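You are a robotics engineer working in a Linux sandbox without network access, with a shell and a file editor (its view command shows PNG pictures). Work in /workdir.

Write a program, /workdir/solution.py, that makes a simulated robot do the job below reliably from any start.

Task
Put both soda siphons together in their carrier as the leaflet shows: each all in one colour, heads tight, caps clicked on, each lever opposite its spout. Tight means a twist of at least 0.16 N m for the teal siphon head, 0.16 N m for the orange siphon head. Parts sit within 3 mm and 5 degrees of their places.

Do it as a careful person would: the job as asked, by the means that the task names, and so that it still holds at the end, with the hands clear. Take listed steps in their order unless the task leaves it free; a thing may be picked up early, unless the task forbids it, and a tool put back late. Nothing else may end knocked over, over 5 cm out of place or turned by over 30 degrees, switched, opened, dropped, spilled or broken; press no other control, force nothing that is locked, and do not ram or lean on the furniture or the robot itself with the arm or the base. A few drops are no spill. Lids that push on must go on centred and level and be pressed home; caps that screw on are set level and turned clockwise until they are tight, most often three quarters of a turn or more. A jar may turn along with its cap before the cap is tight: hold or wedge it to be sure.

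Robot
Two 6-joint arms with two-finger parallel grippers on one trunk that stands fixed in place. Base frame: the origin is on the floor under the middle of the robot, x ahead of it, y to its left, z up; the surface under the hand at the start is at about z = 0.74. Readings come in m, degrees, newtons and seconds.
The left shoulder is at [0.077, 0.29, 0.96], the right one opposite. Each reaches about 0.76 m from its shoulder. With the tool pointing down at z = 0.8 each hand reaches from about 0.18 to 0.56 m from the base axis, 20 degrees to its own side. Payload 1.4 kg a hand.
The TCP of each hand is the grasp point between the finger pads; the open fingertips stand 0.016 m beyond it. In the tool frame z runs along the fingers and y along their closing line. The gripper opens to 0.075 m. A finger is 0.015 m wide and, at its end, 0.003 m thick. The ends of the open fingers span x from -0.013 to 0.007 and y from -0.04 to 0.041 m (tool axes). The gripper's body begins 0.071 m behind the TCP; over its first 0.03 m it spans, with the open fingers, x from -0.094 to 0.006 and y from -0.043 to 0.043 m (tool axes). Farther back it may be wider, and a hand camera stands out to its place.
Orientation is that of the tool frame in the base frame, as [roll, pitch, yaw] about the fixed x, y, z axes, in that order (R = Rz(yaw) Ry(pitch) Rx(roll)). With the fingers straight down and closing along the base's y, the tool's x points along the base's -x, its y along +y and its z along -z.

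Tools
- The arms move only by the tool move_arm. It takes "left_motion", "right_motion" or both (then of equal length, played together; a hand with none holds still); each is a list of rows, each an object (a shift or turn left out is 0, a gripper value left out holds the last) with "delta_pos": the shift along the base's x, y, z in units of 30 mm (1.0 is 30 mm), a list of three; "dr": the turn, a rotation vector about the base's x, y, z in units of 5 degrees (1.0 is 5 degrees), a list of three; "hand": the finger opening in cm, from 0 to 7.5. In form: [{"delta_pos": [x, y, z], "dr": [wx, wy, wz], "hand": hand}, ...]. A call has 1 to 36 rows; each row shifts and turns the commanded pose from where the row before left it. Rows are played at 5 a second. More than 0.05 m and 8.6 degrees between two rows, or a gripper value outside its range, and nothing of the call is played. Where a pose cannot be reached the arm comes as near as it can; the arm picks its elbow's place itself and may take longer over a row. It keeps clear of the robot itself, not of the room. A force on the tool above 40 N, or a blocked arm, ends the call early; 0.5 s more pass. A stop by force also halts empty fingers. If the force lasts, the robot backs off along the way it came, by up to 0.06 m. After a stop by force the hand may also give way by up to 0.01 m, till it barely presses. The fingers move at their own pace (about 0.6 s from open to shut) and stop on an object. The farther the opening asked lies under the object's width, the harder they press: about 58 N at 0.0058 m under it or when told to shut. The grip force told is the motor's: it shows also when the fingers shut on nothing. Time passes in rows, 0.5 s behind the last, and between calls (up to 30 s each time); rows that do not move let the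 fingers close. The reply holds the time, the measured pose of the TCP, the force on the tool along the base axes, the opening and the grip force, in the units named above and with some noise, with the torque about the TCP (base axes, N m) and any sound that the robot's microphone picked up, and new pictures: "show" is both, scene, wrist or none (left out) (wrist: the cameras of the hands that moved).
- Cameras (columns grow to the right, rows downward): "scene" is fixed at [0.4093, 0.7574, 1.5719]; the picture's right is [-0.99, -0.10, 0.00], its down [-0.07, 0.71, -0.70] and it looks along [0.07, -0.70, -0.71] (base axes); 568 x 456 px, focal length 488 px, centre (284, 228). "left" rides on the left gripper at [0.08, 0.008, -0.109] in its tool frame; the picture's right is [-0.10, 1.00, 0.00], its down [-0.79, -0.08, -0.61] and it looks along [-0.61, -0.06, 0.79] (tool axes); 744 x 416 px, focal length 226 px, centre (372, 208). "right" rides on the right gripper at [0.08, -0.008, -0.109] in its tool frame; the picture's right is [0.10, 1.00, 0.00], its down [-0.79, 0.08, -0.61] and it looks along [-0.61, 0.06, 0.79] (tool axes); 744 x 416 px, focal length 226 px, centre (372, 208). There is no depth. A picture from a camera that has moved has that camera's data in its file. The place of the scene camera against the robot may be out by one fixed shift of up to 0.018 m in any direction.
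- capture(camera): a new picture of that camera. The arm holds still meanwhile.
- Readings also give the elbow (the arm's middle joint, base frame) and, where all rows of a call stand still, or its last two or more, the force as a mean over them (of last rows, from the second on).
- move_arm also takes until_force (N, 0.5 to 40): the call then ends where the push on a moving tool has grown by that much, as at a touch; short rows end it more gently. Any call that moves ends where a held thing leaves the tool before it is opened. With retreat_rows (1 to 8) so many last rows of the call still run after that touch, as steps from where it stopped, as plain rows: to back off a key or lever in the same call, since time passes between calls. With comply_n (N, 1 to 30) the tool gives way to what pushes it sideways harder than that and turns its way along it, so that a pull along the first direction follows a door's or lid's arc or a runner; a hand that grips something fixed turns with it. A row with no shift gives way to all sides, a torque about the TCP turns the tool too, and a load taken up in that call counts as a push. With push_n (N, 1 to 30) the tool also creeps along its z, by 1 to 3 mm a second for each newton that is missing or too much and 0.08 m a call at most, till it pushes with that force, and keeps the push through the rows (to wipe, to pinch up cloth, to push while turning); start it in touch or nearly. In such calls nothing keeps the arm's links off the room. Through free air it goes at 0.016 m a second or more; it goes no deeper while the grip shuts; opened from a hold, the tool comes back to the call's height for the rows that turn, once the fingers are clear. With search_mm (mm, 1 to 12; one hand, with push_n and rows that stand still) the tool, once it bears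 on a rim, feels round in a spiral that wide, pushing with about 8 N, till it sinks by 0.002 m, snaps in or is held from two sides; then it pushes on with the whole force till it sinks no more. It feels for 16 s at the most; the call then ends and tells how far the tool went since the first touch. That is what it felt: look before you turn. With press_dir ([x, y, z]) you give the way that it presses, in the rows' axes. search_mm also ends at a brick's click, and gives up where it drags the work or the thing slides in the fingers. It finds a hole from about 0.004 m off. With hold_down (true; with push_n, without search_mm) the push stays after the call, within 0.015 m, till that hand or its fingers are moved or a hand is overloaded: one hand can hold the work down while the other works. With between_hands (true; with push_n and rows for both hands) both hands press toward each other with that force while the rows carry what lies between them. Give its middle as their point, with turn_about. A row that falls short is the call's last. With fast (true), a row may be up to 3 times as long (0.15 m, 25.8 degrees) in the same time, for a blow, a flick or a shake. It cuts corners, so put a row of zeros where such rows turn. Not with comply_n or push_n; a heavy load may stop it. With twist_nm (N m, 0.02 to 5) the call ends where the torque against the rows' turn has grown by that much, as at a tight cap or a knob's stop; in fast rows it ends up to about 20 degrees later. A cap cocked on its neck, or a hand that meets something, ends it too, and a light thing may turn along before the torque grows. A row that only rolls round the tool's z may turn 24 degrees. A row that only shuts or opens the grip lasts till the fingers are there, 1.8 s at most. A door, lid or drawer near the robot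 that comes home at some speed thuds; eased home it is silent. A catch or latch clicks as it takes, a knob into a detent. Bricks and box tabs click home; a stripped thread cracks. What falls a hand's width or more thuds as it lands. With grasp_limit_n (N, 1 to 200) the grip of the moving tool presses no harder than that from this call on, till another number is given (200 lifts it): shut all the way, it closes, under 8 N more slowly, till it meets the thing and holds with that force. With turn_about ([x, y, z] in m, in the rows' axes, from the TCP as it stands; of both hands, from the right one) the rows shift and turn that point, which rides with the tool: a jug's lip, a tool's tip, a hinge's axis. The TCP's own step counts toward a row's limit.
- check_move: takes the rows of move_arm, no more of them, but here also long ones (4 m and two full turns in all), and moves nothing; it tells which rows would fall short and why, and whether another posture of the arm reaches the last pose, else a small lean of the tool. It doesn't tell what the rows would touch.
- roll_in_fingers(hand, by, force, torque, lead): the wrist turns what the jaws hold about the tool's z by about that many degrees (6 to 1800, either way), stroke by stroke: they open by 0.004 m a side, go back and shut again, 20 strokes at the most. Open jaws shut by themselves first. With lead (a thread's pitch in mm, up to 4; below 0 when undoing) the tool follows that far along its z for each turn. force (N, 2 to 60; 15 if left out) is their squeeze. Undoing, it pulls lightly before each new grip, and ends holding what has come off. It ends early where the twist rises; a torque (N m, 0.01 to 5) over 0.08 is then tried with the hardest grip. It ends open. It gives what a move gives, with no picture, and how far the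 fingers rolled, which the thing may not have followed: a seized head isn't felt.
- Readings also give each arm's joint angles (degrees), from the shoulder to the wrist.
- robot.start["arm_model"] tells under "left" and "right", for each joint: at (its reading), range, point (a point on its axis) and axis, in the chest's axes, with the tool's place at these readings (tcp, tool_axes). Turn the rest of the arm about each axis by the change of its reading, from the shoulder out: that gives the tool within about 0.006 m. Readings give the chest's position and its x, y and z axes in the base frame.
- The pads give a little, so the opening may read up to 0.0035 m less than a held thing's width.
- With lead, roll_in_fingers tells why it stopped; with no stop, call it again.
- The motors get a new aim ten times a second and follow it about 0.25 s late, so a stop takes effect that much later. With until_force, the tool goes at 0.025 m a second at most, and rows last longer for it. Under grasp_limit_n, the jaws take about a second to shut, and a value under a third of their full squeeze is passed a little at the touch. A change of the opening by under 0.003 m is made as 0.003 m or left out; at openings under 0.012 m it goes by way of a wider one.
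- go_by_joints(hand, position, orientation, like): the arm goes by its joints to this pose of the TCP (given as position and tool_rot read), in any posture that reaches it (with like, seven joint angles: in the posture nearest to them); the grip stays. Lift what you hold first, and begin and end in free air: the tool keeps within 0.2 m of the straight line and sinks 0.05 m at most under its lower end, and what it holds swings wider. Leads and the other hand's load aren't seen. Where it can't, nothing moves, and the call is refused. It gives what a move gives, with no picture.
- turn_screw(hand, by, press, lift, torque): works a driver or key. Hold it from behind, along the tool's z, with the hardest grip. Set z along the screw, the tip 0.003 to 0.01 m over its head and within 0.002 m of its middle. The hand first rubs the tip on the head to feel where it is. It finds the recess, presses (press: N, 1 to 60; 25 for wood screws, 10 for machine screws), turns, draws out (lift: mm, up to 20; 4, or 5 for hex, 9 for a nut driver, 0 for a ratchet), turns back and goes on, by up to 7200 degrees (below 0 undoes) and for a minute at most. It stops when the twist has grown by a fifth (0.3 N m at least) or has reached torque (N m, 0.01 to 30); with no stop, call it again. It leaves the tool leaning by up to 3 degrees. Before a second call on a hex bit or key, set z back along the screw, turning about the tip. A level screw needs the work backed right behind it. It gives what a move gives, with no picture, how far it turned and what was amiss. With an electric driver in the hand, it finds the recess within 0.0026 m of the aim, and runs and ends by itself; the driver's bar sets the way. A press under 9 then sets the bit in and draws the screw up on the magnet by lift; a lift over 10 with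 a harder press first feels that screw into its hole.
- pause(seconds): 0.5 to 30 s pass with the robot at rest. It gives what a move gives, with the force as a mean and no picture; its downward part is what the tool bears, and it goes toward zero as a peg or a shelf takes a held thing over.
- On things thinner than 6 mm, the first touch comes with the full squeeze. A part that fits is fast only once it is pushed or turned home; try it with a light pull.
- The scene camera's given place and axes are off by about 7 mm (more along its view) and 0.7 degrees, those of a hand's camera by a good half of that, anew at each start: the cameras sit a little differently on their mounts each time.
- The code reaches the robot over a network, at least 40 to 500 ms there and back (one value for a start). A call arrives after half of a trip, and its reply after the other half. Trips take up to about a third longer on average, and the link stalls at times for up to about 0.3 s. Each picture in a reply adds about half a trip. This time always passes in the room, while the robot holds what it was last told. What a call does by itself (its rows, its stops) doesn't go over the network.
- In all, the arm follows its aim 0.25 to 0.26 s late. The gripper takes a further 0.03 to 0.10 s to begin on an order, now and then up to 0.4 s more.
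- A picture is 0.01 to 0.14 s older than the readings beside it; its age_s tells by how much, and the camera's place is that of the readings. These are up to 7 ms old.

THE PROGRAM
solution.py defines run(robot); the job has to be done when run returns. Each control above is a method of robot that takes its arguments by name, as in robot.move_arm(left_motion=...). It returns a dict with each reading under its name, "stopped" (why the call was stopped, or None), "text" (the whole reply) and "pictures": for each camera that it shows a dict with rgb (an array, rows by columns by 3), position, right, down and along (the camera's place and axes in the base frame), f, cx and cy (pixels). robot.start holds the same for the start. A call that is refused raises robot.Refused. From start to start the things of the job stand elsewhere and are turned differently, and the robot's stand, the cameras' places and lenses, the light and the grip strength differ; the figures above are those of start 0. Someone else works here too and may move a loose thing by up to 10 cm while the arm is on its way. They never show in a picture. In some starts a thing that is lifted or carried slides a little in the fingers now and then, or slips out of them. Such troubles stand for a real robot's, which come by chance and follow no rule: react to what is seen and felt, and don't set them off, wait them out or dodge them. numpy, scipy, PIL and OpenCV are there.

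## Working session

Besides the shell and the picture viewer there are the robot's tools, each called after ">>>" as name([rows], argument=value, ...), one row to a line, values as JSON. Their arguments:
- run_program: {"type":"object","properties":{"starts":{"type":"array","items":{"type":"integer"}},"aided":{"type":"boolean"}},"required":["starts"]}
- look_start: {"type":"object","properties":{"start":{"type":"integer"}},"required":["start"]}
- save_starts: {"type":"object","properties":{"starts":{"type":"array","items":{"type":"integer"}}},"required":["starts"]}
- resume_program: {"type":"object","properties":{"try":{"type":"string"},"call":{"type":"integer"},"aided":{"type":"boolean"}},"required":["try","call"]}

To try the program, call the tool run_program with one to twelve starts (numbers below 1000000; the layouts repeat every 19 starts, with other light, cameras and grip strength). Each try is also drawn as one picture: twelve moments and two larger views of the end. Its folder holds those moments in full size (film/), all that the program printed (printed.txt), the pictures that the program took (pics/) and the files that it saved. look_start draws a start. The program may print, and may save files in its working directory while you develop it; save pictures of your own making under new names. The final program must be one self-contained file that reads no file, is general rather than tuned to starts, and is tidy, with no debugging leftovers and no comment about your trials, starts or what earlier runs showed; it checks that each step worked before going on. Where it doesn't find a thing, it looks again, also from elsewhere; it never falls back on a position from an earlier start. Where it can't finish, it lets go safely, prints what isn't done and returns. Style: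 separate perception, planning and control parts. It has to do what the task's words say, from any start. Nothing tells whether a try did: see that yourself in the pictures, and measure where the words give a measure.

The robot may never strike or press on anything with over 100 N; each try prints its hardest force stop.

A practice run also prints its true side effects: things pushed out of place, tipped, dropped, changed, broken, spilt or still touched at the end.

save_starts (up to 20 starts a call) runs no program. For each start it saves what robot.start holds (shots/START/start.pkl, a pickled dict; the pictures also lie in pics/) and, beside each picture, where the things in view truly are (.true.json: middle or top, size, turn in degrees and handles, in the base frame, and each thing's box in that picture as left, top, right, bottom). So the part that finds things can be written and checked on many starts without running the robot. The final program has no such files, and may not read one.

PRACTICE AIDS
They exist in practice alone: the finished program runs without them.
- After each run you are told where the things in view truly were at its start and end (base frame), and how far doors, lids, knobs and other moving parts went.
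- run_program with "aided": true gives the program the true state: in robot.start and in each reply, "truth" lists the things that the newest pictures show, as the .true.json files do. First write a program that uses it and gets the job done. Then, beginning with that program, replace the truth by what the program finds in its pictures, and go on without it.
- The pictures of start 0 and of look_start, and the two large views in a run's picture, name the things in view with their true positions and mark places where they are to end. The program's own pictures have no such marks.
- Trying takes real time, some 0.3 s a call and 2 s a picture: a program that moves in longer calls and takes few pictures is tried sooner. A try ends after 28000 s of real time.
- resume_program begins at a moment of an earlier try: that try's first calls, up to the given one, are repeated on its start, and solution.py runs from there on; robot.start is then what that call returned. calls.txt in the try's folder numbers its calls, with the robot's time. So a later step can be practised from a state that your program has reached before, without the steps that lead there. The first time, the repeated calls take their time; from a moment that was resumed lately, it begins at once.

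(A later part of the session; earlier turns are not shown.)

```bash
cd /workdir && cat src/view.py src/control.py
```

```text
# ======================================================================================
# Perception: pictures
# ======================================================================================

GREYS = ('white', 'steel')
# The hues and the saturations of the coloured materials: lowest, highest, and how softly each range ends.
TINTS = {'teal': ((160, 198, 8), (0.3, 9, 0.15)), 'red': ((-10, 12, 4), (0.33, 9, 0.15)),
         'orange': ((12, 28, 4), (0.55, 9, 0.12)), 'brown': ((15, 28, 4), (0.28, 0.6, 0.1)),
         'wood': ((27, 62, 4), (0.2, 0.68, 0.1)), 'brass': ((29, 55, 4), (0.35, 9, 0.15))}


def band(x, low, high, soft):
    return np.clip(np.minimum(x - low, high - x) / soft + 0.5, 0, 1)


def sample(image, pixels):
    pixels = pixels.astype(np.float32)
    return cv2.remap(image, pixels[..., 0], pixels[..., 1], cv2.INTER_LINEAR, borderMode=cv2.BORDER_REPLICATE).astype(np.float32)


def grey_balance(picture):
    """The colour cast of a camera."""
    rgb = cv2.GaussianBlur(np.asarray(picture['rgb'], np.float32), (0, 0), 0.7)
    top, low = rgb.max(2), rgb.min(2)
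    greys = np.vstack([rgb[(top - low < 0.3 * top) & (top > 100) & (top < 245)], np.ones(3)])
    return np.median(greys / greys.mean(1, keepdims=True), 0).astype(np.float32)


def camera_pose(picture):
    axes = np.column_stack([picture[name] for name in ('right', 'down', 'along')])
    return pose(picture['position'], Rotation.from_matrix(axes).as_matrix())


class View:
    """One picture, with masks from 0 to 255 for how much its pixels look like each material, and its camera's pose T."""

    def __init__(self, name, picture, camera, balance):
        self.name, self.camera, self.T, self.robot_cover = name, camera, camera.T, None
        self.f, self.centre = picture['f'], np.array([picture['cx'], picture['cy']]) - 0.5
        self.rgb = np.asarray(picture['rgb'], np.uint8)
        self.size = np.array(self.rgb.shape[1::-1])
        smooth = cv2.GaussianBlur(self.rgb.astype(np.float32), (0, 0), 0.7) / balance
        hue, sat, val = cv2.split(cv2.cvtColor(smooth, cv2.COLOR_RGB2HSV))
        hue = (hue + 60) % 360 - 60
        warm_hue = hue - np.clip(val - 140, 0, 130) * 0.07  # warm colours turn yellow where they are bright
        masks, tinged = {}, 0.45 * band(sat * val, 7, 999, 4)  # in glare or deep shade, little but the hue is left
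        for colour, (hues, (low, high, soft)) in TINTS.items():
            full = np.maximum(band(sat, low, high, soft) * band(sat * val, 12, 999, 8), tinged * band(sat, max(0.11, low / 3), high, 0.05))
            masks[colour] = band(hue if colour in ('teal', 'red') else warm_hue, *hues) * full
        masks['steel'] = band(sat, -1, 0.25, 0.1) * band(val, 0, 999, 30)
        masks['white'] = masks['steel'] * band(val, 70, 999, 30)
        masks['black'] = band(val, -99, 100, 30) * band(sat * val, -99, 16, 8)
        masks['bright'] = masks['steel'] * band(val / (1.0 + cv2.medianBlur(val.clip(0, 255).astype(np.uint8), 41)), 1.09, 9, 0.08)
        self.masks = {colour: (255 * mask).astype(np.uint8) for colour, mask in masks.items()}
        self.light = np.minimum(val * (sat < 0.3), 255).astype(np.uint8)

    def patches(self, colour):
        """The mask to find a thing by; a white one differs from the grey table only by being brighter."""
        return self.masks['bright' if colour == 'white' else colour]

    def project(self, points):
        """Pixels and depths of points."""
        P = (points - self.T[:3, 3]) @ self.T[:3, :3]
        return self.centre + self.f * P[..., :2] / np.maximum(P[..., 2:], 1e-3), P[..., 2]

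    def shows(self, pixels, depths, margin=3):
        return (depths > 0.02) & (pixels > margin).all(-1) & (pixels < self.size - 1 - margin).all(-1)

    def at_height(self, pixel, z):
        """The point at height z that lies behind a pixel."""
        ray = self.T[:3, :3] @ np.append((pixel - self.centre) / self.f, 1)
        return self.T[:3, 3] + ray * (z - self.T[2, 3]) / min(ray[2], -1e-3)

    def paint(self, image, solids, T, corner=(0, 0), scale=1, value=255):
        """Draws the silhouettes of solids into an image that starts at the pixel `corner`."""
        for piece in (piece for solid in solids for piece in solid.pieces):
            pixels, depths = self.project(carry(T, piece))
            if (depths > 0.02).sum() > 2:
                pixels = ((pixels[depths > 0.02] + 0.5 - corner) * scale - 0.5).clip(-9999, 9999)
                cv2.fillConvexPoly(image, cv2.convexHull((pixels * 16).astype(np.int32)), value, cv2.LINE_8, 4)


class Outline:
    """Points on those edges of a shape that face a view, with their normals in the picture."""

    def __init__(self, view, shape, T, count=200):
        a, b, n1, n2 = shape.edges
        sight = unit(carry(inverse(T), view.T[:3, 3]) - (a + b) / 2)
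        facing1, facing2 = (n1 * sight).sum(1), (n2 * sight).sum(1)
        rim = (facing1 > 0) != (facing2 > 0)
        edges = np.nonzero(rim | (np.minimum(facing1, facing2) > 0.15) & ((n1 * n2).sum(1) < 0.5))[0]
        (first, z1), (last, z2) = view.project(carry(T, a[edges])), view.project(carry(T, b[edges]))
        lengths = norm(last - first, axis=1) * (view.shows(first, z1, -9) & view.shows(last, z2, -9))
        ends = np.cumsum(lengths)
        self.spacing = max(1.5, lengths.sum() / count)
        stations = np.arange(self.spacing / 2, lengths.sum(), self.spacing)
        k = np.searchsorted(ends, stations)
        t, edges = ((stations - ends[k]) / lengths[k] + 1)[:, None], edges[k]
        self.local = a[edges] * (1 - t) + b[edges] * t
        self.lifted = carry(T, self.local + 0.8 * MM * unit(n1[edges] + n2[edges]))
        self.pixels, depths = view.project(carry(T, self.local))
        self.normals = unit((last - first)[k][:, ::-1] * [1, -1])
        self.normals *= np.where(((view.project(self.lifted)[0] - self.pixels) * self.normals).sum(1) < 0, -1, 1)[:, None]
        self.rim, self.colours = rim[edges], shape.colours[edges]
        self.deep = 0.7 * np.minimum(norm(self.local[:, :2], axis=1), 0.025) * view.f / np.maximum(depths, 0.02)
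        self.keep(view.shows(self.pixels, depths))

    def __len__(self):
        return len(self.local)

    def keep(self, chosen):
        for name in ('local', 'lifted', 'pixels', 'normals', 'rim', 'colours', 'deep'):
            setattr(self, name, getattr(self, name)[chosen])

    def slopes(self, view, T):
        """How far the points have moved along their normals, and how they move on with a twist of the shape."""
        points = carry(T, self.local)
        pixels, depths = view.project(points)
        gain = np.column_stack([self.normals * view.f, ((view.centre - pixels) * self.normals).sum(1)])
        gain = gain / np.maximum(depths, 0.02)[:, None] @ view.T[:3, :3].T
        return ((pixels - self.pixels) * self.normals).sum(1), np.hstack([gain, np.cross(points, gain)])

    def across(self, offsets):
        return self.pixels[:, None] + self.normals[:, None] * offsets[..., None]

    def material(self, view, offsets):
        """How much the picture looks like the shape's own material at offsets along the normals."""
        pixels = self.across(offsets)
        found = np.zeros(pixels.shape[:2], np.float32)
        for colour in set(self.colours):
            found[self.colours == colour] = sample(view.masks[colour], pixels[self.colours == colour]) / 255
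        return found

    def within(self, view, offsets):
        """The same just inside these offsets or, as rims mirror other colours, well inside them."""
        near = np.maximum(self.material(view, offsets - 1.5), self.material(view, offsets - 2.5))
        return np.maximum(near, 0.6 * self.material(view, offsets - self.deep[:, None]))

    def contrast(self, view, offsets):
        """How sharply the colour changes across the outline, at evenly spaced offsets."""
        tangents = self.normals[:, None, ::-1] * [1, -1]
        strips = sum(sample(view.rgb, self.across(offsets) + tangents * t) for t in (-1, 0, 1)) / 3
        change = 2 * ndimage.gaussian_filter1d(strips, 1.3, axis=1, order=1, mode='nearest')
        grey = change.mean(2, keepdims=True)
        return np.sqrt(((change - grey) ** 2).sum(2) + 0.5 * grey[..., 0] ** 2)

    def seek_colour(self, view, reach):
        """Offsets to where the material ends, within each point's reach in pixels, and how clear they are."""
        offsets = np.arange(-int(reach.max()) - 5, int(reach.max()) + 6.0)
        drop = ndimage.correlate1d(self.material(view, offsets), np.array([1, 1, 1, 0, -1, -1, -1]) / 3, mode='nearest')
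        drop *= np.minimum(ndimage.maximum_filter1d(self.contrast(view, offsets), 5) / 12, 1)
        best = (drop * nearness(offsets, reach)).argmax(1)
        clear = drop[np.arange(len(self)), best] * self.rim * ~np.isin(self.colours, GREYS)
        return offsets[best], np.where(clear > 0.4, clear, 0)

    def seek_edge(self, view, reach):
        """Offsets, to a fraction of a pixel, to the sharpest change of colour within reach, and how clear they are."""
        offsets = np.arange(-int(reach.max()) - 4, int(reach.max()) + 4.1, 0.5)
        size, within, without = self.contrast(view, offsets), self.within(view, offsets), self.material(view, offsets + 2)
        peak = (size >= np.roll(size, 1, 1)) & (size > np.roll(size, -1, 1))
        worth = np.sqrt(size) * peak * (0.15 + within) * (1 - 0.4 * without) * nearness(offsets, reach)
        i, best = np.arange(len(self)), worth.argmax(1).clip(1, len(offsets) - 2)
        left, middle, right = size[i, best - 1], size[i, best], size[i, best + 1]
        found = offsets[best] + 0.25 * (right - left) / np.maximum(2 * middle - left - right, 1e-6)
        clear = np.clip((middle - 2.5) / 8, 0, 1) * (worth[i, best] > 0) * (within[i, best] > 0.3)
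        return np.where(clear > 0, found, 0), clear


def nearness(offsets, reach):
    t = offsets / reach[:, None]
    return np.exp(-0.85 * t * t) * (abs(t) <= 1)


def drop_hidden(view, outlines, bodies):
    """Takes those points out of the outlines that one of the (shape, pose, margin) bodies hides."""
    points = np.vstack([np.zeros((0, 3))] + [outline.lifted for outline in outlines])
    seen = np.ones(len(points), bool)
    for shape, T, margin in bodies:
        back = inverse(T)
        seen[seen] = ~shape.hides(carry(back, points[seen]), carry(back, view.T[:3, 3]), margin)
    for outline, own in zip(outlines, np.split(seen, np.cumsum([len(outline) for outline in outlines]))):
        outline.keep(own)
# ======================================================================================
# Control: one arm
# ======================================================================================

class Setback(Exception):
    """Something didn't go as planned; the step may be tried anew."""


def eased(rows):
    """Fractions of a way, row by row: speeding up over three rows, and slowing down over the last three."""
    middles = np.arange(rows) + 0.5
    speeds = np.minimum(np.minimum(middles, rows - middles), 3)
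    return np.cumsum(speeds) / speeds.sum()


def row_lengths(postures):
    """How many rows of the longest kind each step between these postures would fill."""
    tools = forward(np.array(postures))
    steps = mismatch(tools[:-1], tools[1:])
    return np.maximum(norm(steps[:, :3], axis=1) / 0.046, norm(steps[:, 3:], axis=1) / (8 * DEG))


class Arm:
    """Drives an arm joint by joint. Each joint is a spring with dry friction, so its command has to lead it."""
    STIFFNESS = np.array([80, 80, 80, 10, 10, 10.0])
    FRICTION = np.array([[0.45, 0.47, 0.2, 0.58, 0.64, 0.68], [0, 0.11, 0.14, 0.41, 0.65, 0]]) * DEG  # unloaded, and for each N m
    BREAKAWAY, KICK_GAIN = np.array([1.1, 1.1, 0.85, 0.75, 0.75, 0.7]), np.array([2.4, 1.8, 2.4, 2.4, 2.4, 2.4])
    WAYS, SUBSETS = np.array([[1], [-1]]), np.array(list(itertools.product((0, 1), repeat=6)))[1:]

    def __init__(self, robot, world, hand):
        self.robot, self.world, self.hand = robot, world, hand
        self.leads, self.kicks = self.WAYS * np.ones(6), self.WAYS * self.BREAKAWAY  # for both ways, in units of the friction
        self.command, self.heard, self.shut, self.opening = hand.reading.copy(), '', False, hand.gap
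        self.grip_gap = 0.0  # the fingers' gap when they were last shut
        self.clear_height = 0.0  # straight below this, the hand is down among things

    def friction(self, reading):
        return self.FRICTION[0] + self.FRICTION[1] * abs(weight_torques(reading))

    def yielding(self, force, reading=None):
        """How far the joints' commands must lie off for the tool to exert a force."""
        frames = self.hand.frames(self.hand.reading if reading is None else reading)
        return joint_twists(frames, frames[6, :3, 3])[:3].T @ force / self.STIFFNESS

    @property
    def burden(self):
        load = self.world.load_of(self.hand)
        return UP * (0 if load is None else WEIGHTS[load.kind])

    @property
    def slack(self):
        """The commands' offset at which no joint creeps."""
        return self.leads.mean(0) * self.friction(self.hand.reading) + self.yielding(self.burden)

    def call(self, method, path=None, **arguments):
        try:
            reply = method(**arguments)
        except self.robot.Refused as refusal:
            raise Setback(f'a move of the {self.hand.name} was refused: {refusal}') from refusal
        self.hand.follow(reply, path)
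        self.world.other(self.hand).follow(reply)
        self.heard += ''.join(line for line in reply['text'].split('\n') if line.startswith('heard'))
        return reply

    def wait(self, seconds):
        return self.call(self.robot.pause, seconds=seconds)

    def reset_command(self):
        """Makes the robot's own command the pose at which the hand is; after a stop it isn't known."""
        reply, side = self.wait(0.5), self.hand.side
        self.command = self.hand.joints_in(reply)
        self.call(self.robot.go_by_joints, hand=side, position=reply[f'{side}_position'], orientation=reply[f'{side}_tool_rot'],
                  like=reply[f'{side}_joint angles'])

    def play(self, rows, path=None, **options):
        reply = self.call(self.robot.move_arm, path, **{f'{self.hand.side}_motion': rows}, **options)
        if reply['stopped'] or 'out of reach' in reply['text']:
            for load in self.world.loads() if 'left the tool' in (reply['stopped'] or '') else ():
                load.lose()
            self.reset_command()
            raise Setback(reply['stopped'] or f"the {self.hand.name} can't reach there")
        return reply

    def send(self, commands, path, gap=None):
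        """Plays joint commands as rows, split up where a row would be too long."""
        stations = [self.command]
        for command, length in zip(commands, row_lengths([self.command, *commands])):
            stations += list(np.linspace(stations[-1], command, 2 + int(length))[1:])
        for first in range(0, len(stations) - 1, 36):
            own = np.array(stations[first:first + 37])
            steps = mismatch(forward(own[:-1]), forward(own[1:])) / six(0.03, 5 * DEG)
            rows = [{'delta_pos': step[:3].tolist(), 'dr': step[3:].tolist()} for step in steps]
            if gap is not None:
                rows[0]['hand'], self.shut, self.opening = float(np.clip(100 * gap, 0, 7.5)), False, gap
            reply = self.play(rows, path)
            self.command = own[-1]
        return reply

    def leading(self, path):
        """The commands that draw the joints along a path, the way each one turns at last, and how far."""
        if not np.isfinite(path).all():
            raise Setback(f"the {self.hand.name} can't reach there")
        start, burden = self.hand.reading, self.burden
        moving = np.ptp(np.vstack([start, path]), axis=0) > 0.3 * DEG
        commands, way, turned_at = [], np.zeros(6), start
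        for k, q in enumerate(path):
            ahead = path[min(k + 2, len(path) - 1)] - (path[k - 1] if k else start)
            new_way = np.where(moving & (abs(ahead) > 0.1 * DEG), np.sign(ahead), way)
            kick, turned_at = 1 + 0.3 * (new_way != way), np.where(new_way != way, q, turned_at)
            way = new_way
            lead = self.leads.mean(0) + way * kick * (self.leads[0] - self.leads[1]) / 2
            commands.append(np.where(moving, q, start) + lead * self.friction(q) + self.yielding(burden, q))
        return np.array(commands), way, abs(path[-1] - turned_at)

    def run(self, path, gap=None, free=True):
        """Follows joint readings row by row. In free air, what is left of the way corrects the leads."""
        commands, way, last_stretch = self.leading(path)
        self.send([*commands, commands[-1], commands[-1], np.where(way != 0, path[-1], self.hand.reading) + self.slack], path, gap)
        miss = path[-1] - self.hand.reading
        if free and abs(miss).max() > 4 * DEG:
            self.reset_command()
            raise Setback(f"the {self.hand.name} didn't get there")
        if free:
            self.leads += 0.25 * (miss / self.friction(path[-1])).clip(-0.6, 0.6) * (last_stretch > 2 * DEG) * (way == self.WAYS)

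    def bear_down(self, path, pushes):
        """Follows joint readings while pushing down by so much in each row. Returns the torque about z at their end.

        The robot stops an arm that lags too far behind its command, sooner in a call's last row.
        """
        gives = np.array([self.yielding(-UP, q) for q in path])
        lags = np.array([row_lengths([q, q + give])[0] for q, give in zip(path, gives)])
        pushes = np.minimum(pushes, np.append(np.full(len(path) - 1, 4.3), 2.0) / lags)
        reply = self.send(self.leading(path)[0] + gives * pushes[:, None], path)
        self.send([self.hand.reading + self.slack], [self.hand.reading])
        return reply[f'{self.hand.side}_wrist_torque'][2]

    def press(self, force):
        """Pushes down with about that force for a moment."""
        pushes = force * np.array([0.3, 0.6, 0.85, 1, 1, 1, 0.6, 0.25])
        self.bear_down(np.tile(self.hand.reading, (len(pushes), 1)), pushes)

    def follow_route(self, route, gap=None):
        path, self.clear_height = [self.hand.reading], 0.0
        for q in route:
            rows = 3 + int(max(10 * row_lengths(np.linspace(path[-1], q, 9)).max(), span(path[-1], q) / 0.04))
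            path += list(path[-1] + np.outer(eased(rows), q - path[-1]))
        self.run(np.array(path[1:]), gap)

    def glide(self, tool, step=0.012, **options):
        """Moves the tool along a straight line, by about `step` in each row."""
        way = mismatch(self.hand.T, tool)
        rows = 2 + int(max(norm(way[:3]), 0.15 * norm(way[3:])) / step)
        self.run(self.hand.readings_for(between(self.hand.T, tool, eased(rows))), **options)

    def pulse(self, turns):
        """Turns joints by about so much with one short kick, and learns how hard they need to be kicked."""
        start, ways, friction = self.hand.reading, np.sign(turns) == self.WAYS, self.friction(self.hand.reading)

        def strength(turned):
            return np.sign(turns) * self.KICK_GAIN * np.sqrt(np.maximum(turned * np.sign(turns), 0) / friction)

        kick = friction * ((self.kicks * ways).sum(0) + strength(turns))
        self.send([start + self.slack + kick, start + self.slack + turns], [start + turns])
        self.kicks = self.kicks + ways * np.clip(0.4 * (strength(turns) - strength(self.hand.reading - start)), -0.15, 0.15)
        self.kicks = self.WAYS * np.clip(self.WAYS * self.kicks, self.BREAKAWAY - 0.5, self.BREAKAWAY + 0.8)

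    def error(self, tool, point, tolerance, axes=np.eye(3)):
        """What is left of the way to `tool` at a point that rides with it, and the joints' effects, in tolerances."""
        T = self.hand.T
        weights = block_diag(axes.T, axes.T) / tolerance[:, None]
        miss = mismatch(pose(point), tool @ inverse(T) @ pose(point))
        return weights @ miss, weights @ joint_twists(self.hand.frames(self.hand.reading), point)

    def trim(self, tool, tolerance, point=None, axes=np.eye(3), pulses=12):
        """Nudges the tool to within a tolerance of a pose, each time with those joints that promise most."""
        held = np.zeros(3) if point is None else carry(inverse(self.hand.T), point)
        for _ in range(pulses):
            miss, J = self.error(tool, carry(self.hand.T, held), tolerance, axes)
            if abs(miss).max() < 1:
                return True
            effects, options = (J * J).sum(0), []
            for used in self.SUBSETS:
                turns = np.linalg.solve((J * used).T @ (J * used) + np.diag(0.1 * effects), (J * used).T @ miss)
                left = miss - J @ turns
                options.append((left @ left + effects @ (0.1 * turns ** 2 + used * (0.07 * DEG) ** 2), turns))
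            turns = min(options, key=lambda option: option[0])[1]
            if span(turns, 0) > 0.014:
                self.glide(tool)
            else:
                self.pulse(turns)
        return abs(self.error(tool, carry(self.hand.T, held), tolerance, axes)[0]).max() < 1

    def fingers(self, gap, force=None):
        """Opens the fingers to a gap, or shuts them with a force."""
        self.shut, self.opening = force is not None, gap or self.opening
        self.play([{'hand': float(np.clip(100 * gap, 0, 7.5))}], **({'grasp_limit_n': force} if self.shut else {}))
        self.grip_gap = self.hand.gap

    def check_grip(self):
        load = self.world.load_of(self.hand)
        if load is not None and self.hand.gap < 0.4 * self.grip_gap:
            load.lose()
            raise Setback(f'the {load.name} has slipped out of the fingers')
```

```bash
cd /workdir && cat src/world.py
```

```text
# ======================================================================================
# Perception: the joint estimate
# ======================================================================================

class Belief:
    """Small corrections x to all frames and to the arms' readings, with their joint covariance P."""

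    def __init__(self):
        self.x, self.P = np.zeros(0), np.zeros((0, 0))

    def add(self, spreads, means=0.0):
        slot = slice(len(self.x), len(self.x) + len(spreads))
        self.x, self.P = np.append(self.x, np.zeros(len(spreads)) + means), np.pad(self.P, (0, len(spreads)))
        self.P[slot, slot] = np.diag(np.square(spreads))
        return slot

    def weigh(self, prior, J, info, pull):
        """One Gauss-Newton step from `prior` with evidence on J x. Returns the covariance that would follow."""
        PJ = self.P @ J.T
        gain = np.linalg.solve((np.eye(len(J)) + info @ J @ PJ).T, PJ.T).T
        self.x = prior + gain @ (pull + info @ J @ (self.x - prior))
        P = self.P - gain @ info @ PJ.T
        return (P + P.T) / 2

    def observe(self, J, miss, spread):
        info = np.diag(1 / np.square(spread))
        self.P = self.weigh(self.x, J, info, info @ miss)

    def rewrite(self, slot, rows):
        """The corrections in a slot become the given mix of all the old ones."""
        self.P[slot] = rows @ self.P
        self.P[:, slot] = self.P @ rows.T


def six(shifts, turns):
    return np.r_[np.broadcast_to(shifts, 3), np.broadcast_to(turns, 3)]


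class Frame:
    """A pose that is known only roughly, and rides on a parent frame or on the base."""

    def __init__(self, belief, local=np.eye(4), spread=np.zeros(6), parent=None):
        self.belief, self.local, self.parent = belief, local, parent
        self.slot = belief.add(spread)

    @property
    def T(self):
        own = self.local @ displacement(self.belief.x[self.slot])
        return own if self.parent is None else self.parent.T @ own

    def jacobian(self):
        """The frame's twist in the base frame for each unit of the belief's corrections."""
        J = np.zeros((6, len(self.belief.x))) if self.parent is None else self.parent.jacobian()
        J[:, self.slot] += adjoint(self.T)
        return J

    def against(self, other, point):
        """The same for a point of this frame, less that of another frame."""
        return adjoint(pose(-point)) @ (self.jacobian() - (0 if other is None else other.jacobian()))

    def doubt(self, other, point):
        """The spread of the frame's pose against another frame, along the base's axes."""
        J = self.against(other, point)
        return np.sqrt(abs(((J @ self.belief.P) * J).sum(1)))

    def put(self, T, parent=None):
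        """Gives the frame a new mean pose and parent; what is known of its error stays."""
        self.parent, self.local = parent, T if parent is None else inverse(parent.T) @ T
        self.belief.x[self.slot] = 0

    def take_over(self, frame, parent=None):
        """Takes a frame's present pose and error, and from now on rides on `parent`."""
        J = frame.against(parent, np.zeros(3))
        self.put(frame.T, parent)
        self.belief.rewrite(self.slot, adjoint(inverse(self.T)) @ J)

    def rides_on(self, other):
        return self.parent is not None and (self.parent is other or self.parent.rides_on(other))


class Thing(Frame):
    """A part or fixture. Its play is how it can shift and turn unseen: along the base's axes, or a holding tool's."""
    SLIDES, LOOSE, SNUG = six((MM, MM, 0), (0, 0, 1.5 * DEG)), six(MM, 2 * DEG), six((0.2 * MM, 0.2 * MM, 0.05 * MM), 0.1 * DEG)
    IN_GRIP = six((MM, 0.15 * MM, MM), (0.5 * DEG, 2 * DEG, 0.5 * DEG))

    def __init__(self, belief, kind, colour):
        super().__init__(belief)
        self.kind, self.colour, self.shape = kind, colour, part_shape(kind, colour)
        self.name, self.play = f'{colour} {kind}', self.SLIDES
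        self.found = False  # its pose is known
        self.missed = False  # the last good look didn't show it there
        self.upset = False  # it may rest in an unusual way
        self.berths = []  # the holes that it may have dropped into: each a thing, and a pose on that

    @property
    def middle(self):
        return carry(self.T, self.shape.middle)

    def attach(self, parent, play):
        """From now on the thing rides on another frame, or on the base."""
        self.take_over(self, parent)
        self.play = play

    def reset(self, T, spread, play, parent=None, camera=None):
        """Starts afresh with the thing at T. If a camera saw it there on the table, it shares that camera's error."""
        self.put(T, parent)
        J = np.zeros((6, len(self.belief.x)))
        if camera is not None:
            ray, seen = T[:3, 3] - camera.T[:3, 3], camera.against(None, T[:3, 3])
            J[:3], J[5] = seen[:3] - np.outer(ray / min(ray[2], -0.3 * norm(ray)), seen[2]), seen[5]
            J[2] = 0
        self.belief.rewrite(self.slot, adjoint(pose(R=T[:3, :3].T)) @ J)
        self.loosen(spread)
        self.found, self.missed, self.play = True, False, play

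    def loosen(self, spread, pivot=None):
        """Adds to the error, along the axes of the pose `pivot` and about its origin. Spin is tracked only on the table."""
        A = adjoint(inverse(self.T) @ (pose(self.middle) if pivot is None else pivot))
        A[5] *= self.kind not in ROUND and self.parent is None
        self.belief.P[self.slot, self.slot] += (A * np.square(spread)) @ A.T

    def shake(self, amount=1.0):
        """Allows for so much of its play."""
        self.loosen(amount * self.play, self.parent.T if isinstance(self.parent, Hand) else None)

    def lose(self):
        self.attach(None, self.SLIDES)
        self.found, self.upset = False, True

    def supports(self):
        """The things under this one, from the top down."""
        return [self.parent, *self.parent.supports()] if isinstance(self.parent, Thing) else []

    def expect(self, T, spread, frame=None):
        """Takes as evidence that the thing lies at T, a pose that rides on `frame`."""
        self.belief.observe(self.against(frame, T[:3, 3]), mismatch(self.T, T), spread)


class Hand(Frame):
    """Where a tool truly is: the readings, with offsets, give and backlash in the joints, and some wobble."""
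    WOBBLE, BACKLASH = six(0.5 * MM, 0.1 * DEG), 0.15 * DEG
    # For each joint: a fixed offset, give under the arm's weight, slack taken up by weight, and by the last move.
    TYPICAL = np.array([[0, 0, 0, 0, 0, 0], [0, .05, .1, .2, .3, 0], [0, 0, 0, 0, .08, .16], [-.14, -.06, -.02, -.02, -.06, -.06]]) * DEG
    SPREADS = np.array([[1, 1, 1.5, 2.5, 2.5, 2.5], [0, .03, .08, .2, .3, 0], [0, 0, 0, .1, .05, .05], [.05] * 6]) * DEG
    JOINT_SIGNS = {'left': (-1, 1, 1, 1, 1, 1), 'right': (1, 1, 1, 1, -1, -1)}

    def __init__(self, belief, side, reply):
        self.side, self.name = side, f'{side} hand'
        self.foot = Frame(belief, pose(FEET[side]), six(8 * MM, DEG))
        self.errors = belief.add(self.SPREADS.ravel(), self.TYPICAL.ravel())
        self.belief, self.parent, self.slot = belief, self.foot, belief.add(self.WOBBLE)
        self.gap, self.last_way = reply[f'{side}_finger_gap'], np.zeros(6)
        self.take(self.joints_in(reply))
        read = pose(FEET[side]) @ forward(self.reading)
        self.camera = Frame(belief, inverse(read) @ camera_pose(reply['pictures'][side]), six((3 * MM, 3 * MM, 5 * MM), 0.4 * DEG), self)
        self.fingers = [Finger(self, sign) for sign in FINGERS]
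        belief.observe(self.against(None, read[:3, 3])[:3], np.zeros(3), np.full(3, 8 * MM))

    def joints_in(self, reply):
        """The joint readings, refined by the reading of the tool's pose."""
        q = (np.delete(reply[f'{self.side}_joint angles'], 2) - (0, 0, 0, 0, 90, 0)) * self.JOINT_SIGNS[self.side] * DEG
        R = Rotation.from_euler('xyz', reply[f'{self.side}_tool_rot'], degrees=True).as_matrix()
        T, frames = pose(np.subtract(reply[f'{self.side}_position'], FEET[self.side]), R), joint_frames(q)
        weights = six(DEG / MM, 1)
        J = joint_twists(frames, T[:3, 3]) * weights[:, None]
        return q + np.linalg.solve(J.T @ J + np.eye(6), J.T @ (weights * mismatch(frames[6], T)))

    def causes_at(self, q):
        torques = weight_torques(q)
        return np.array([np.ones(6), torques, np.tanh(torques / 0.05), self.last_way])

    def take(self, reading):
        self.reading, self.causes = reading, self.causes_at(reading)

    def offsets(self, causes):
        return (causes * self.belief.x[self.errors].reshape(4, 6)).sum(0)

    def follow(self, reply, path=None):
        """Takes in new readings, after a move along `path` or after holding still."""
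        self.gap, reading = reply[f'{self.side}_finger_gap'], self.joints_in(reply)
        travel = abs(reading - self.reading).max()
        if path is None and travel < 0.15 * DEG:
            return
        q = self.reading
        for later in [] if path is None else path:
            later = np.where(abs(later - reading) > DEG, later, q)
            self.last_way, q = np.clip(self.last_way + (later - q) / self.BACKLASH, -1, 1), later
        self.last_way = np.clip(self.last_way + (reading - q) / self.BACKLASH, -1, 1)
        self.take(reading)
        self.forget_wobble(0.96 * math.exp(-travel / (8 * DEG)))

    def forget_wobble(self, kept):
        self.belief.x[self.slot] *= kept
        self.belief.rewrite(self.slot, kept * np.eye(len(self.belief.x))[self.slot])
        self.belief.P[self.slot, self.slot] += (1 - kept ** 2) * np.diag(self.WOBBLE ** 2)

    @property
    def joints(self):
        return self.reading + self.offsets(self.causes)

    @property
    def local(self):
        return forward(self.joints)

    def frames(self, readings):
        """The true frames of the joints and the tool at other readings."""
        return self.foot.T @ joint_frames(readings + self.offsets(self.causes))

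    def readings_for(self, tools):
        """The readings at which the tool truly is at these poses, or NaN."""
        return joints_for(inverse(self.foot.T) @ tools @ displacement(-self.belief.x[self.slot])) - self.offsets(self.causes)

    def jacobian(self):
        J = super().jacobian()
        J[:, self.errors] += np.tile(joint_twists(self.frames(self.reading), np.zeros(3)), 4) * self.causes.ravel()
        return J

    def bodies(self, reading=None):
        """The arm's own (shape, pose, margin), as it may hide things or be in the way."""
        frames = self.frames(self.reading if reading is None else reading)
        T = frames[6] @ displacement(self.belief.x[self.slot])
        return ([(shape, T @ shift(y=sign * self.gap / 2), 1.5 * MM) for sign, shape in FINGERS.items()]
                + [(PALM, T, 3 * MM), (CAMERA_BODY, T, 3 * MM)] + [(shape, frames[joint], 8 * MM) for joint, shape in LINKS])


class Finger:
    """An empty finger, whose outline tells how the camera sits on the hand."""

    def __init__(self, hand, sign):
        self.hand, self.sign, self.shape, self.jacobian = hand, sign, FINGERS[sign], hand.jacobian

    @property
    def T(self):
        return self.hand.T @ shift(y=self.sign * self.hand.gap / 2)


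class Sighting:
    """What one view tells of one thing."""
    POINT_NOISE, EDGE_BIAS, SHAPE_ERROR = 0.3, 0.2, six(0.12 * MM, 0.15 * DEG)

    def __init__(self, view, thing):
        self.view, self.thing = view, thing
        self.outline = outline = Outline(view, thing.shape, thing.T)
        self.foreshortened = False  # a tube's swing between the fingers hardly shows in their own camera
        if isinstance(thing, Thing) and thing.parent is not None:
            outline.keep(outline.colours != 'steel')
            self.foreshortened = thing.kind == 'tube' and thing.parent.name == f'{view.name} hand'
        if isinstance(thing, Finger) and len(outline):
            backdrop = sample(view.light, outline.across(np.array([10.0])))[:, 0]
            outline.keep(outline.rim & (outline.local[:, 2] > -0.044) & (backdrop > 110))

    def seek(self, P, narrowing):
        """Looks for the outline as far off as it may be. Returns the widest reach, in pixels."""
        outline, T = self.outline, self.thing.T
        outline.pixels = self.view.project(carry(T, outline.local))[0]
        self.J = self.thing.jacobian() - self.view.camera.jacobian()
        slopes = outline.slopes(self.view, T)[1]
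        spreads = np.sqrt(abs(((slopes @ (self.J @ P @ self.J.T)) * slopes).sum(1)))
        self.reach = np.clip(np.minimum(3 * spreads + 1, 18) * narrowing, 1.8, None)
        self.offsets, self.clear = outline.seek_edge(self.view, self.reach)
        wide = (self.reach > 5) & ~np.isin(outline.colours, GREYS)
        if wide.any():
            offsets, clear = outline.seek_colour(self.view, self.reach)
            self.offsets[wide], self.clear[wide] = offsets[wide], clear[wide]
        return self.reach.max()

    def evidence(self, sharpness):
        """Information on the thing's twist against the camera, and the pull on it, less what may be bias."""
        T = self.thing.T
        moved, slopes = self.outline.slopes(self.view, T)
        self.misses = self.offsets - moved
        weights = self.clear / (1 + (self.misses * sharpness / self.reach) ** 2) ** 2
        weights *= min(1, self.outline.spacing / 4) / (self.POINT_NOISE * np.maximum(1, self.reach / 3)) ** 2
        A = np.column_stack([slopes, self.outline.rim])
        bias = np.diag([0] * 6 + [self.EDGE_BIAS])
        bias[:6, :6] = adjoint(pose(carry(T, self.outline.local.mean(0)))) * self.SHAPE_ERROR
        if self.foreshortened:
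            bias = np.column_stack([bias, np.append(adjoint(self.thing.parent.T)[:, 4] * 10 * DEG, 0)])
        info, pull = A.T @ (A * weights[:, None]), A.T @ (weights * self.misses)
        lessen = np.linalg.inv(np.eye(7) + info @ bias @ bias.T)
        return (lessen @ info)[:6, :6], (lessen @ pull)[:6]

    def judge(self):
        """How long the visible rim is, and how much of it has the right colour inside and an edge on it."""
        outline = self.outline
        main = outline.rim & (outline.colours != 'steel')
        self.length = main.sum() * outline.spacing
        inside = outline.within(self.view, np.array([-3.5, -1.5, 0.5])).max(1) > 0.4
        self.coloured = inside[main].mean() if main.any() else 0
        depths = self.view.project(carry(self.thing.T, outline.local))[1]
        self.edged = ((self.clear > 0.1) & (abs(self.misses) < 0.6 + 0.3 * MM * self.view.f / depths))[main].mean() if main.any() else 0
        self.telling = self.length > 45
        self.agrees = self.coloured > 0.55 and self.edged > 0.3
        self.proves = self.agrees and self.length > 20 and (self.edged > 0.5 or outline.colours[0] not in GREYS)


class World:
    """All that is believed about the things and the hands, and the latest views of them."""
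    MEMORY = 14

    def __init__(self, reply):
        self.belief = belief = Belief()
        self.hands = {side: Hand(belief, side, reply) for side in FEET}
        self.cameras = {side: hand.camera for side, hand in self.hands.items()}
        self.cameras['scene'] = Frame(belief, camera_pose(reply['pictures']['scene']), six(14 * MM, 0.6 * DEG))
        self.balances = {name: grey_balance(reply['pictures'][name]) for name in self.cameras}
        self.table_edge = -0.47  # the y of the table's right edge, behind which stands a wall; near till it is seen
        self.views, self.spare_frames = [], [Frame(belief) for _ in range(self.MEMORY)]
        self.leaflet, self.carrier, self.stand = (Thing(belief, *pair) for pair in
                                                  (('leaflet', 'paper'), ('carrier', 'wood'), ('stand', 'brown')))
        self.bottles, self.heads, self.caps = ([Thing(belief, kind, colour) for colour in ('teal', 'orange')]
                                               for kind in ('bottle', 'head', 'cap'))
        self.seals, self.pins, self.tubes = ([Thing(belief, *pair) for _ in range(2)] for pair in
                                             (('seal', 'red'), ('pin', 'brass'), ('tube', 'white')))
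        self.things = [self.leaflet, self.carrier, *self.bottles, self.stand, *self.tubes, *self.heads, *self.caps,
                       *self.seals, *self.pins]
        for tube, sign in zip(self.tubes, (1, -1)):
            tube.berths.append((self.stand, shift(sign * STAND_HOLE, 0, STAND_FLOOR)))
        self.first_guess = belief.x.copy(), belief.P.copy()

    def known(self):
        return [thing for thing in self.things if thing.found and all(support.found for support in thing.supports())]

    def other(self, hand):
        return next(other for other in self.hands.values() if other is not hand)

    def load_of(self, hand):
        return next((thing for thing in self.known() if thing.parent is hand), None)

    def loads(self):
        return [thing for thing in self.known() if isinstance(thing.parent, Hand)]

    def view_of(self, name, picture):
        return View(name, picture, self.cameras[name], self.balances[name])

    def robot_bodies(self, view):
        if view.robot_cover is not None:
            return view.robot_bodies
        return [body for side, hand in self.hands.items() for body in hand.bodies()
                if side != view.name or body[0] in (PALM, *FINGERS.values())]

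    def remember(self, view):
        """Notes with a view where the camera and the robot were, so that it can be searched later."""
        frame = self.spare_frames.pop() if self.spare_frames else self.views.pop(0).camera
        frame.take_over(view.camera)
        view.camera, view.T, view.robot_bodies = frame, frame.T, self.robot_bodies(view)
        view.hands = {hand: (hand.reading, hand.causes, hand.gap) for hand in self.hands.values()}
        view.robot_cover = np.zeros(view.size[::-1], np.uint8)
        for shape, T, _ in view.robot_bodies:
            view.paint(view.robot_cover, shape.solids, T)
        self.views.append(view)

    def sightings(self, view, things):
        sightings = [Sighting(view, thing) for thing in things]
        bodies = [(thing.shape, thing.T, MM) for thing in self.known()] + self.robot_bodies(view)
        if any(isinstance(thing, Finger) for thing in things):
            bodies = [(shape, T, 0) for shape, T, _ in bodies]
        drop_hidden(view, [sighting.outline for sighting in sightings], bodies)
        return [sighting for sighting in sightings if len(sighting.outline) > 5]

    def fit(self, view, things, prior=None):
        """Moves the belief till the outlines of the things lie on the picture's edges."""
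        belief = self.belief
        prior = belief.x.copy() if prior is None else prior
        narrowing, reach, sightings = 1.0, math.inf, []
        while reach > 1.8:
            view.T = view.camera.T
            if reach > 4:
                sightings = self.sightings(view, things)
            if not sightings:
                return {}
            reach = max(sighting.seek(belief.P, narrowing) for sighting in sightings)
            narrowing *= 0.55
            J = np.vstack([sighting.J for sighting in sightings])
            for sharpness in (1.5, 2.5, 3):
                infos, pulls = zip(*(sighting.evidence(sharpness) for sighting in sightings))
                P = belief.weigh(prior, J, block_diag(*infos), np.concatenate(pulls))
                view.T = view.camera.T
        belief.P = P
        for sighting in sightings:
            sighting.judge()
        return {sighting.thing: sighting for sighting in sightings}

    def aim(self, view, things):
        """Fits a camera whose direction is still rough: first tries turns of it for the best overlap of colours."""
        prior = self.belief.x.copy()
        steps = np.arange(-10, 10.1, 1.25) * DEG
        turns = np.array(list(itertools.product(steps, steps, steps[::4] * 0.8)))
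        scores = np.zeros(len(turns))
        view.T = view.camera.T
        for thing in things:
            points = carry(thing.T, thing.shape.skin[::len(thing.shape.skin) // 60])
            seen = carry(pose(R=Rotation.from_rotvec(-turns).as_matrix()) @ inverse(view.T), points)
            pixels = view.centre + view.f * seen[..., :2] / np.maximum(seen[..., 2:], 1e-3)
            blurred = cv2.GaussianBlur(view.masks[thing.colour], (0, 0), 2)
            scores += (sample(blurred, pixels) / 255 * view.shows(pixels, seen[..., 2])).sum(1) * (thing.colour not in GREYS)
        best = turns[np.argmax(scores - 0.03 * (norm(turns, axis=1) / DEG) ** 2)]
        info = np.eye(3) / (0.3 * DEG) ** 2
        self.belief.weigh(prior, view.camera.jacobian()[3:], info, info @ view.T[:3, :3] @ best)
        return self.fit(view, things, prior)

    def track(self, view):
        """Fits a view. A thing that fits badly may have shifted; one that isn't there is left out and marked as missed."""
        belief = self.belief
        things = [thing for thing in self.known() if thing is not self.leaflet]
        fit = self.aim if view.camera.doubt(self.cameras['scene'], view.T[:3, 3])[3:].max() > DEG else self.fit
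        x, P = belief.x.copy(), belief.P.copy()

        def attempt(shifted, absent):
            belief.x, belief.P = x.copy(), P.copy()
            for thing in shifted:
                thing.shake(5)
            return fit(view, [thing for thing in things if thing not in absent])

        first = attempt([], [])
        doubtful = [thing for thing, sighting in first.items() if sighting.telling and sighting.edged < 0.65]
        second = attempt(doubtful, []) if doubtful else {}
        shifted = [thing for thing in doubtful if thing in second and second[thing].edged > max(first[thing].edged + 0.2, 0.55)]
        best = {thing: second[thing] if thing in shifted else first[thing] for thing in first}
        absent = [thing for thing, sighting in best.items() if not sighting.agrees]
        for thing, sighting in best.items():
            if sighting.telling:
                by_edges = thing.parent is None or thing.colour in GREYS and not thing.supports()
                thing.missed = not sighting.agrees if by_edges else sighting.coloured < 0.45
        return attempt(shifted, absent) if doubtful or absent else first

    def take_in(self, view, with_fingers=False):
        if with_fingers and view.name in self.hands:
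            self.fit(view, self.hands[view.name].fingers)
        sightings = self.track(view)
        self.remember(view)
        return sightings

    def go_over(self):
        """Fits the latest views anew, starting from the present estimate, so that no early mistake lingers in it."""
        belief, views, (x, P) = self.belief, self.views, self.first_guess
        self.views, self.spare_frames = [], self.spare_frames + [view.camera for view in views]
        belief.P, pull = P.copy(), np.linalg.pinv(P) @ (x - belief.x)
        for thing in self.known():
            thing.shake(8)
        for view in views:
            for hand, state in view.hands.items():
                hand.reading, hand.causes, hand.gap = state
                hand.forget_wobble(0)
            view.camera, view.robot_cover = self.cameras[view.name], None
            self.take_in(view, with_fingers=True)
        belief.x += belief.P @ pull
```

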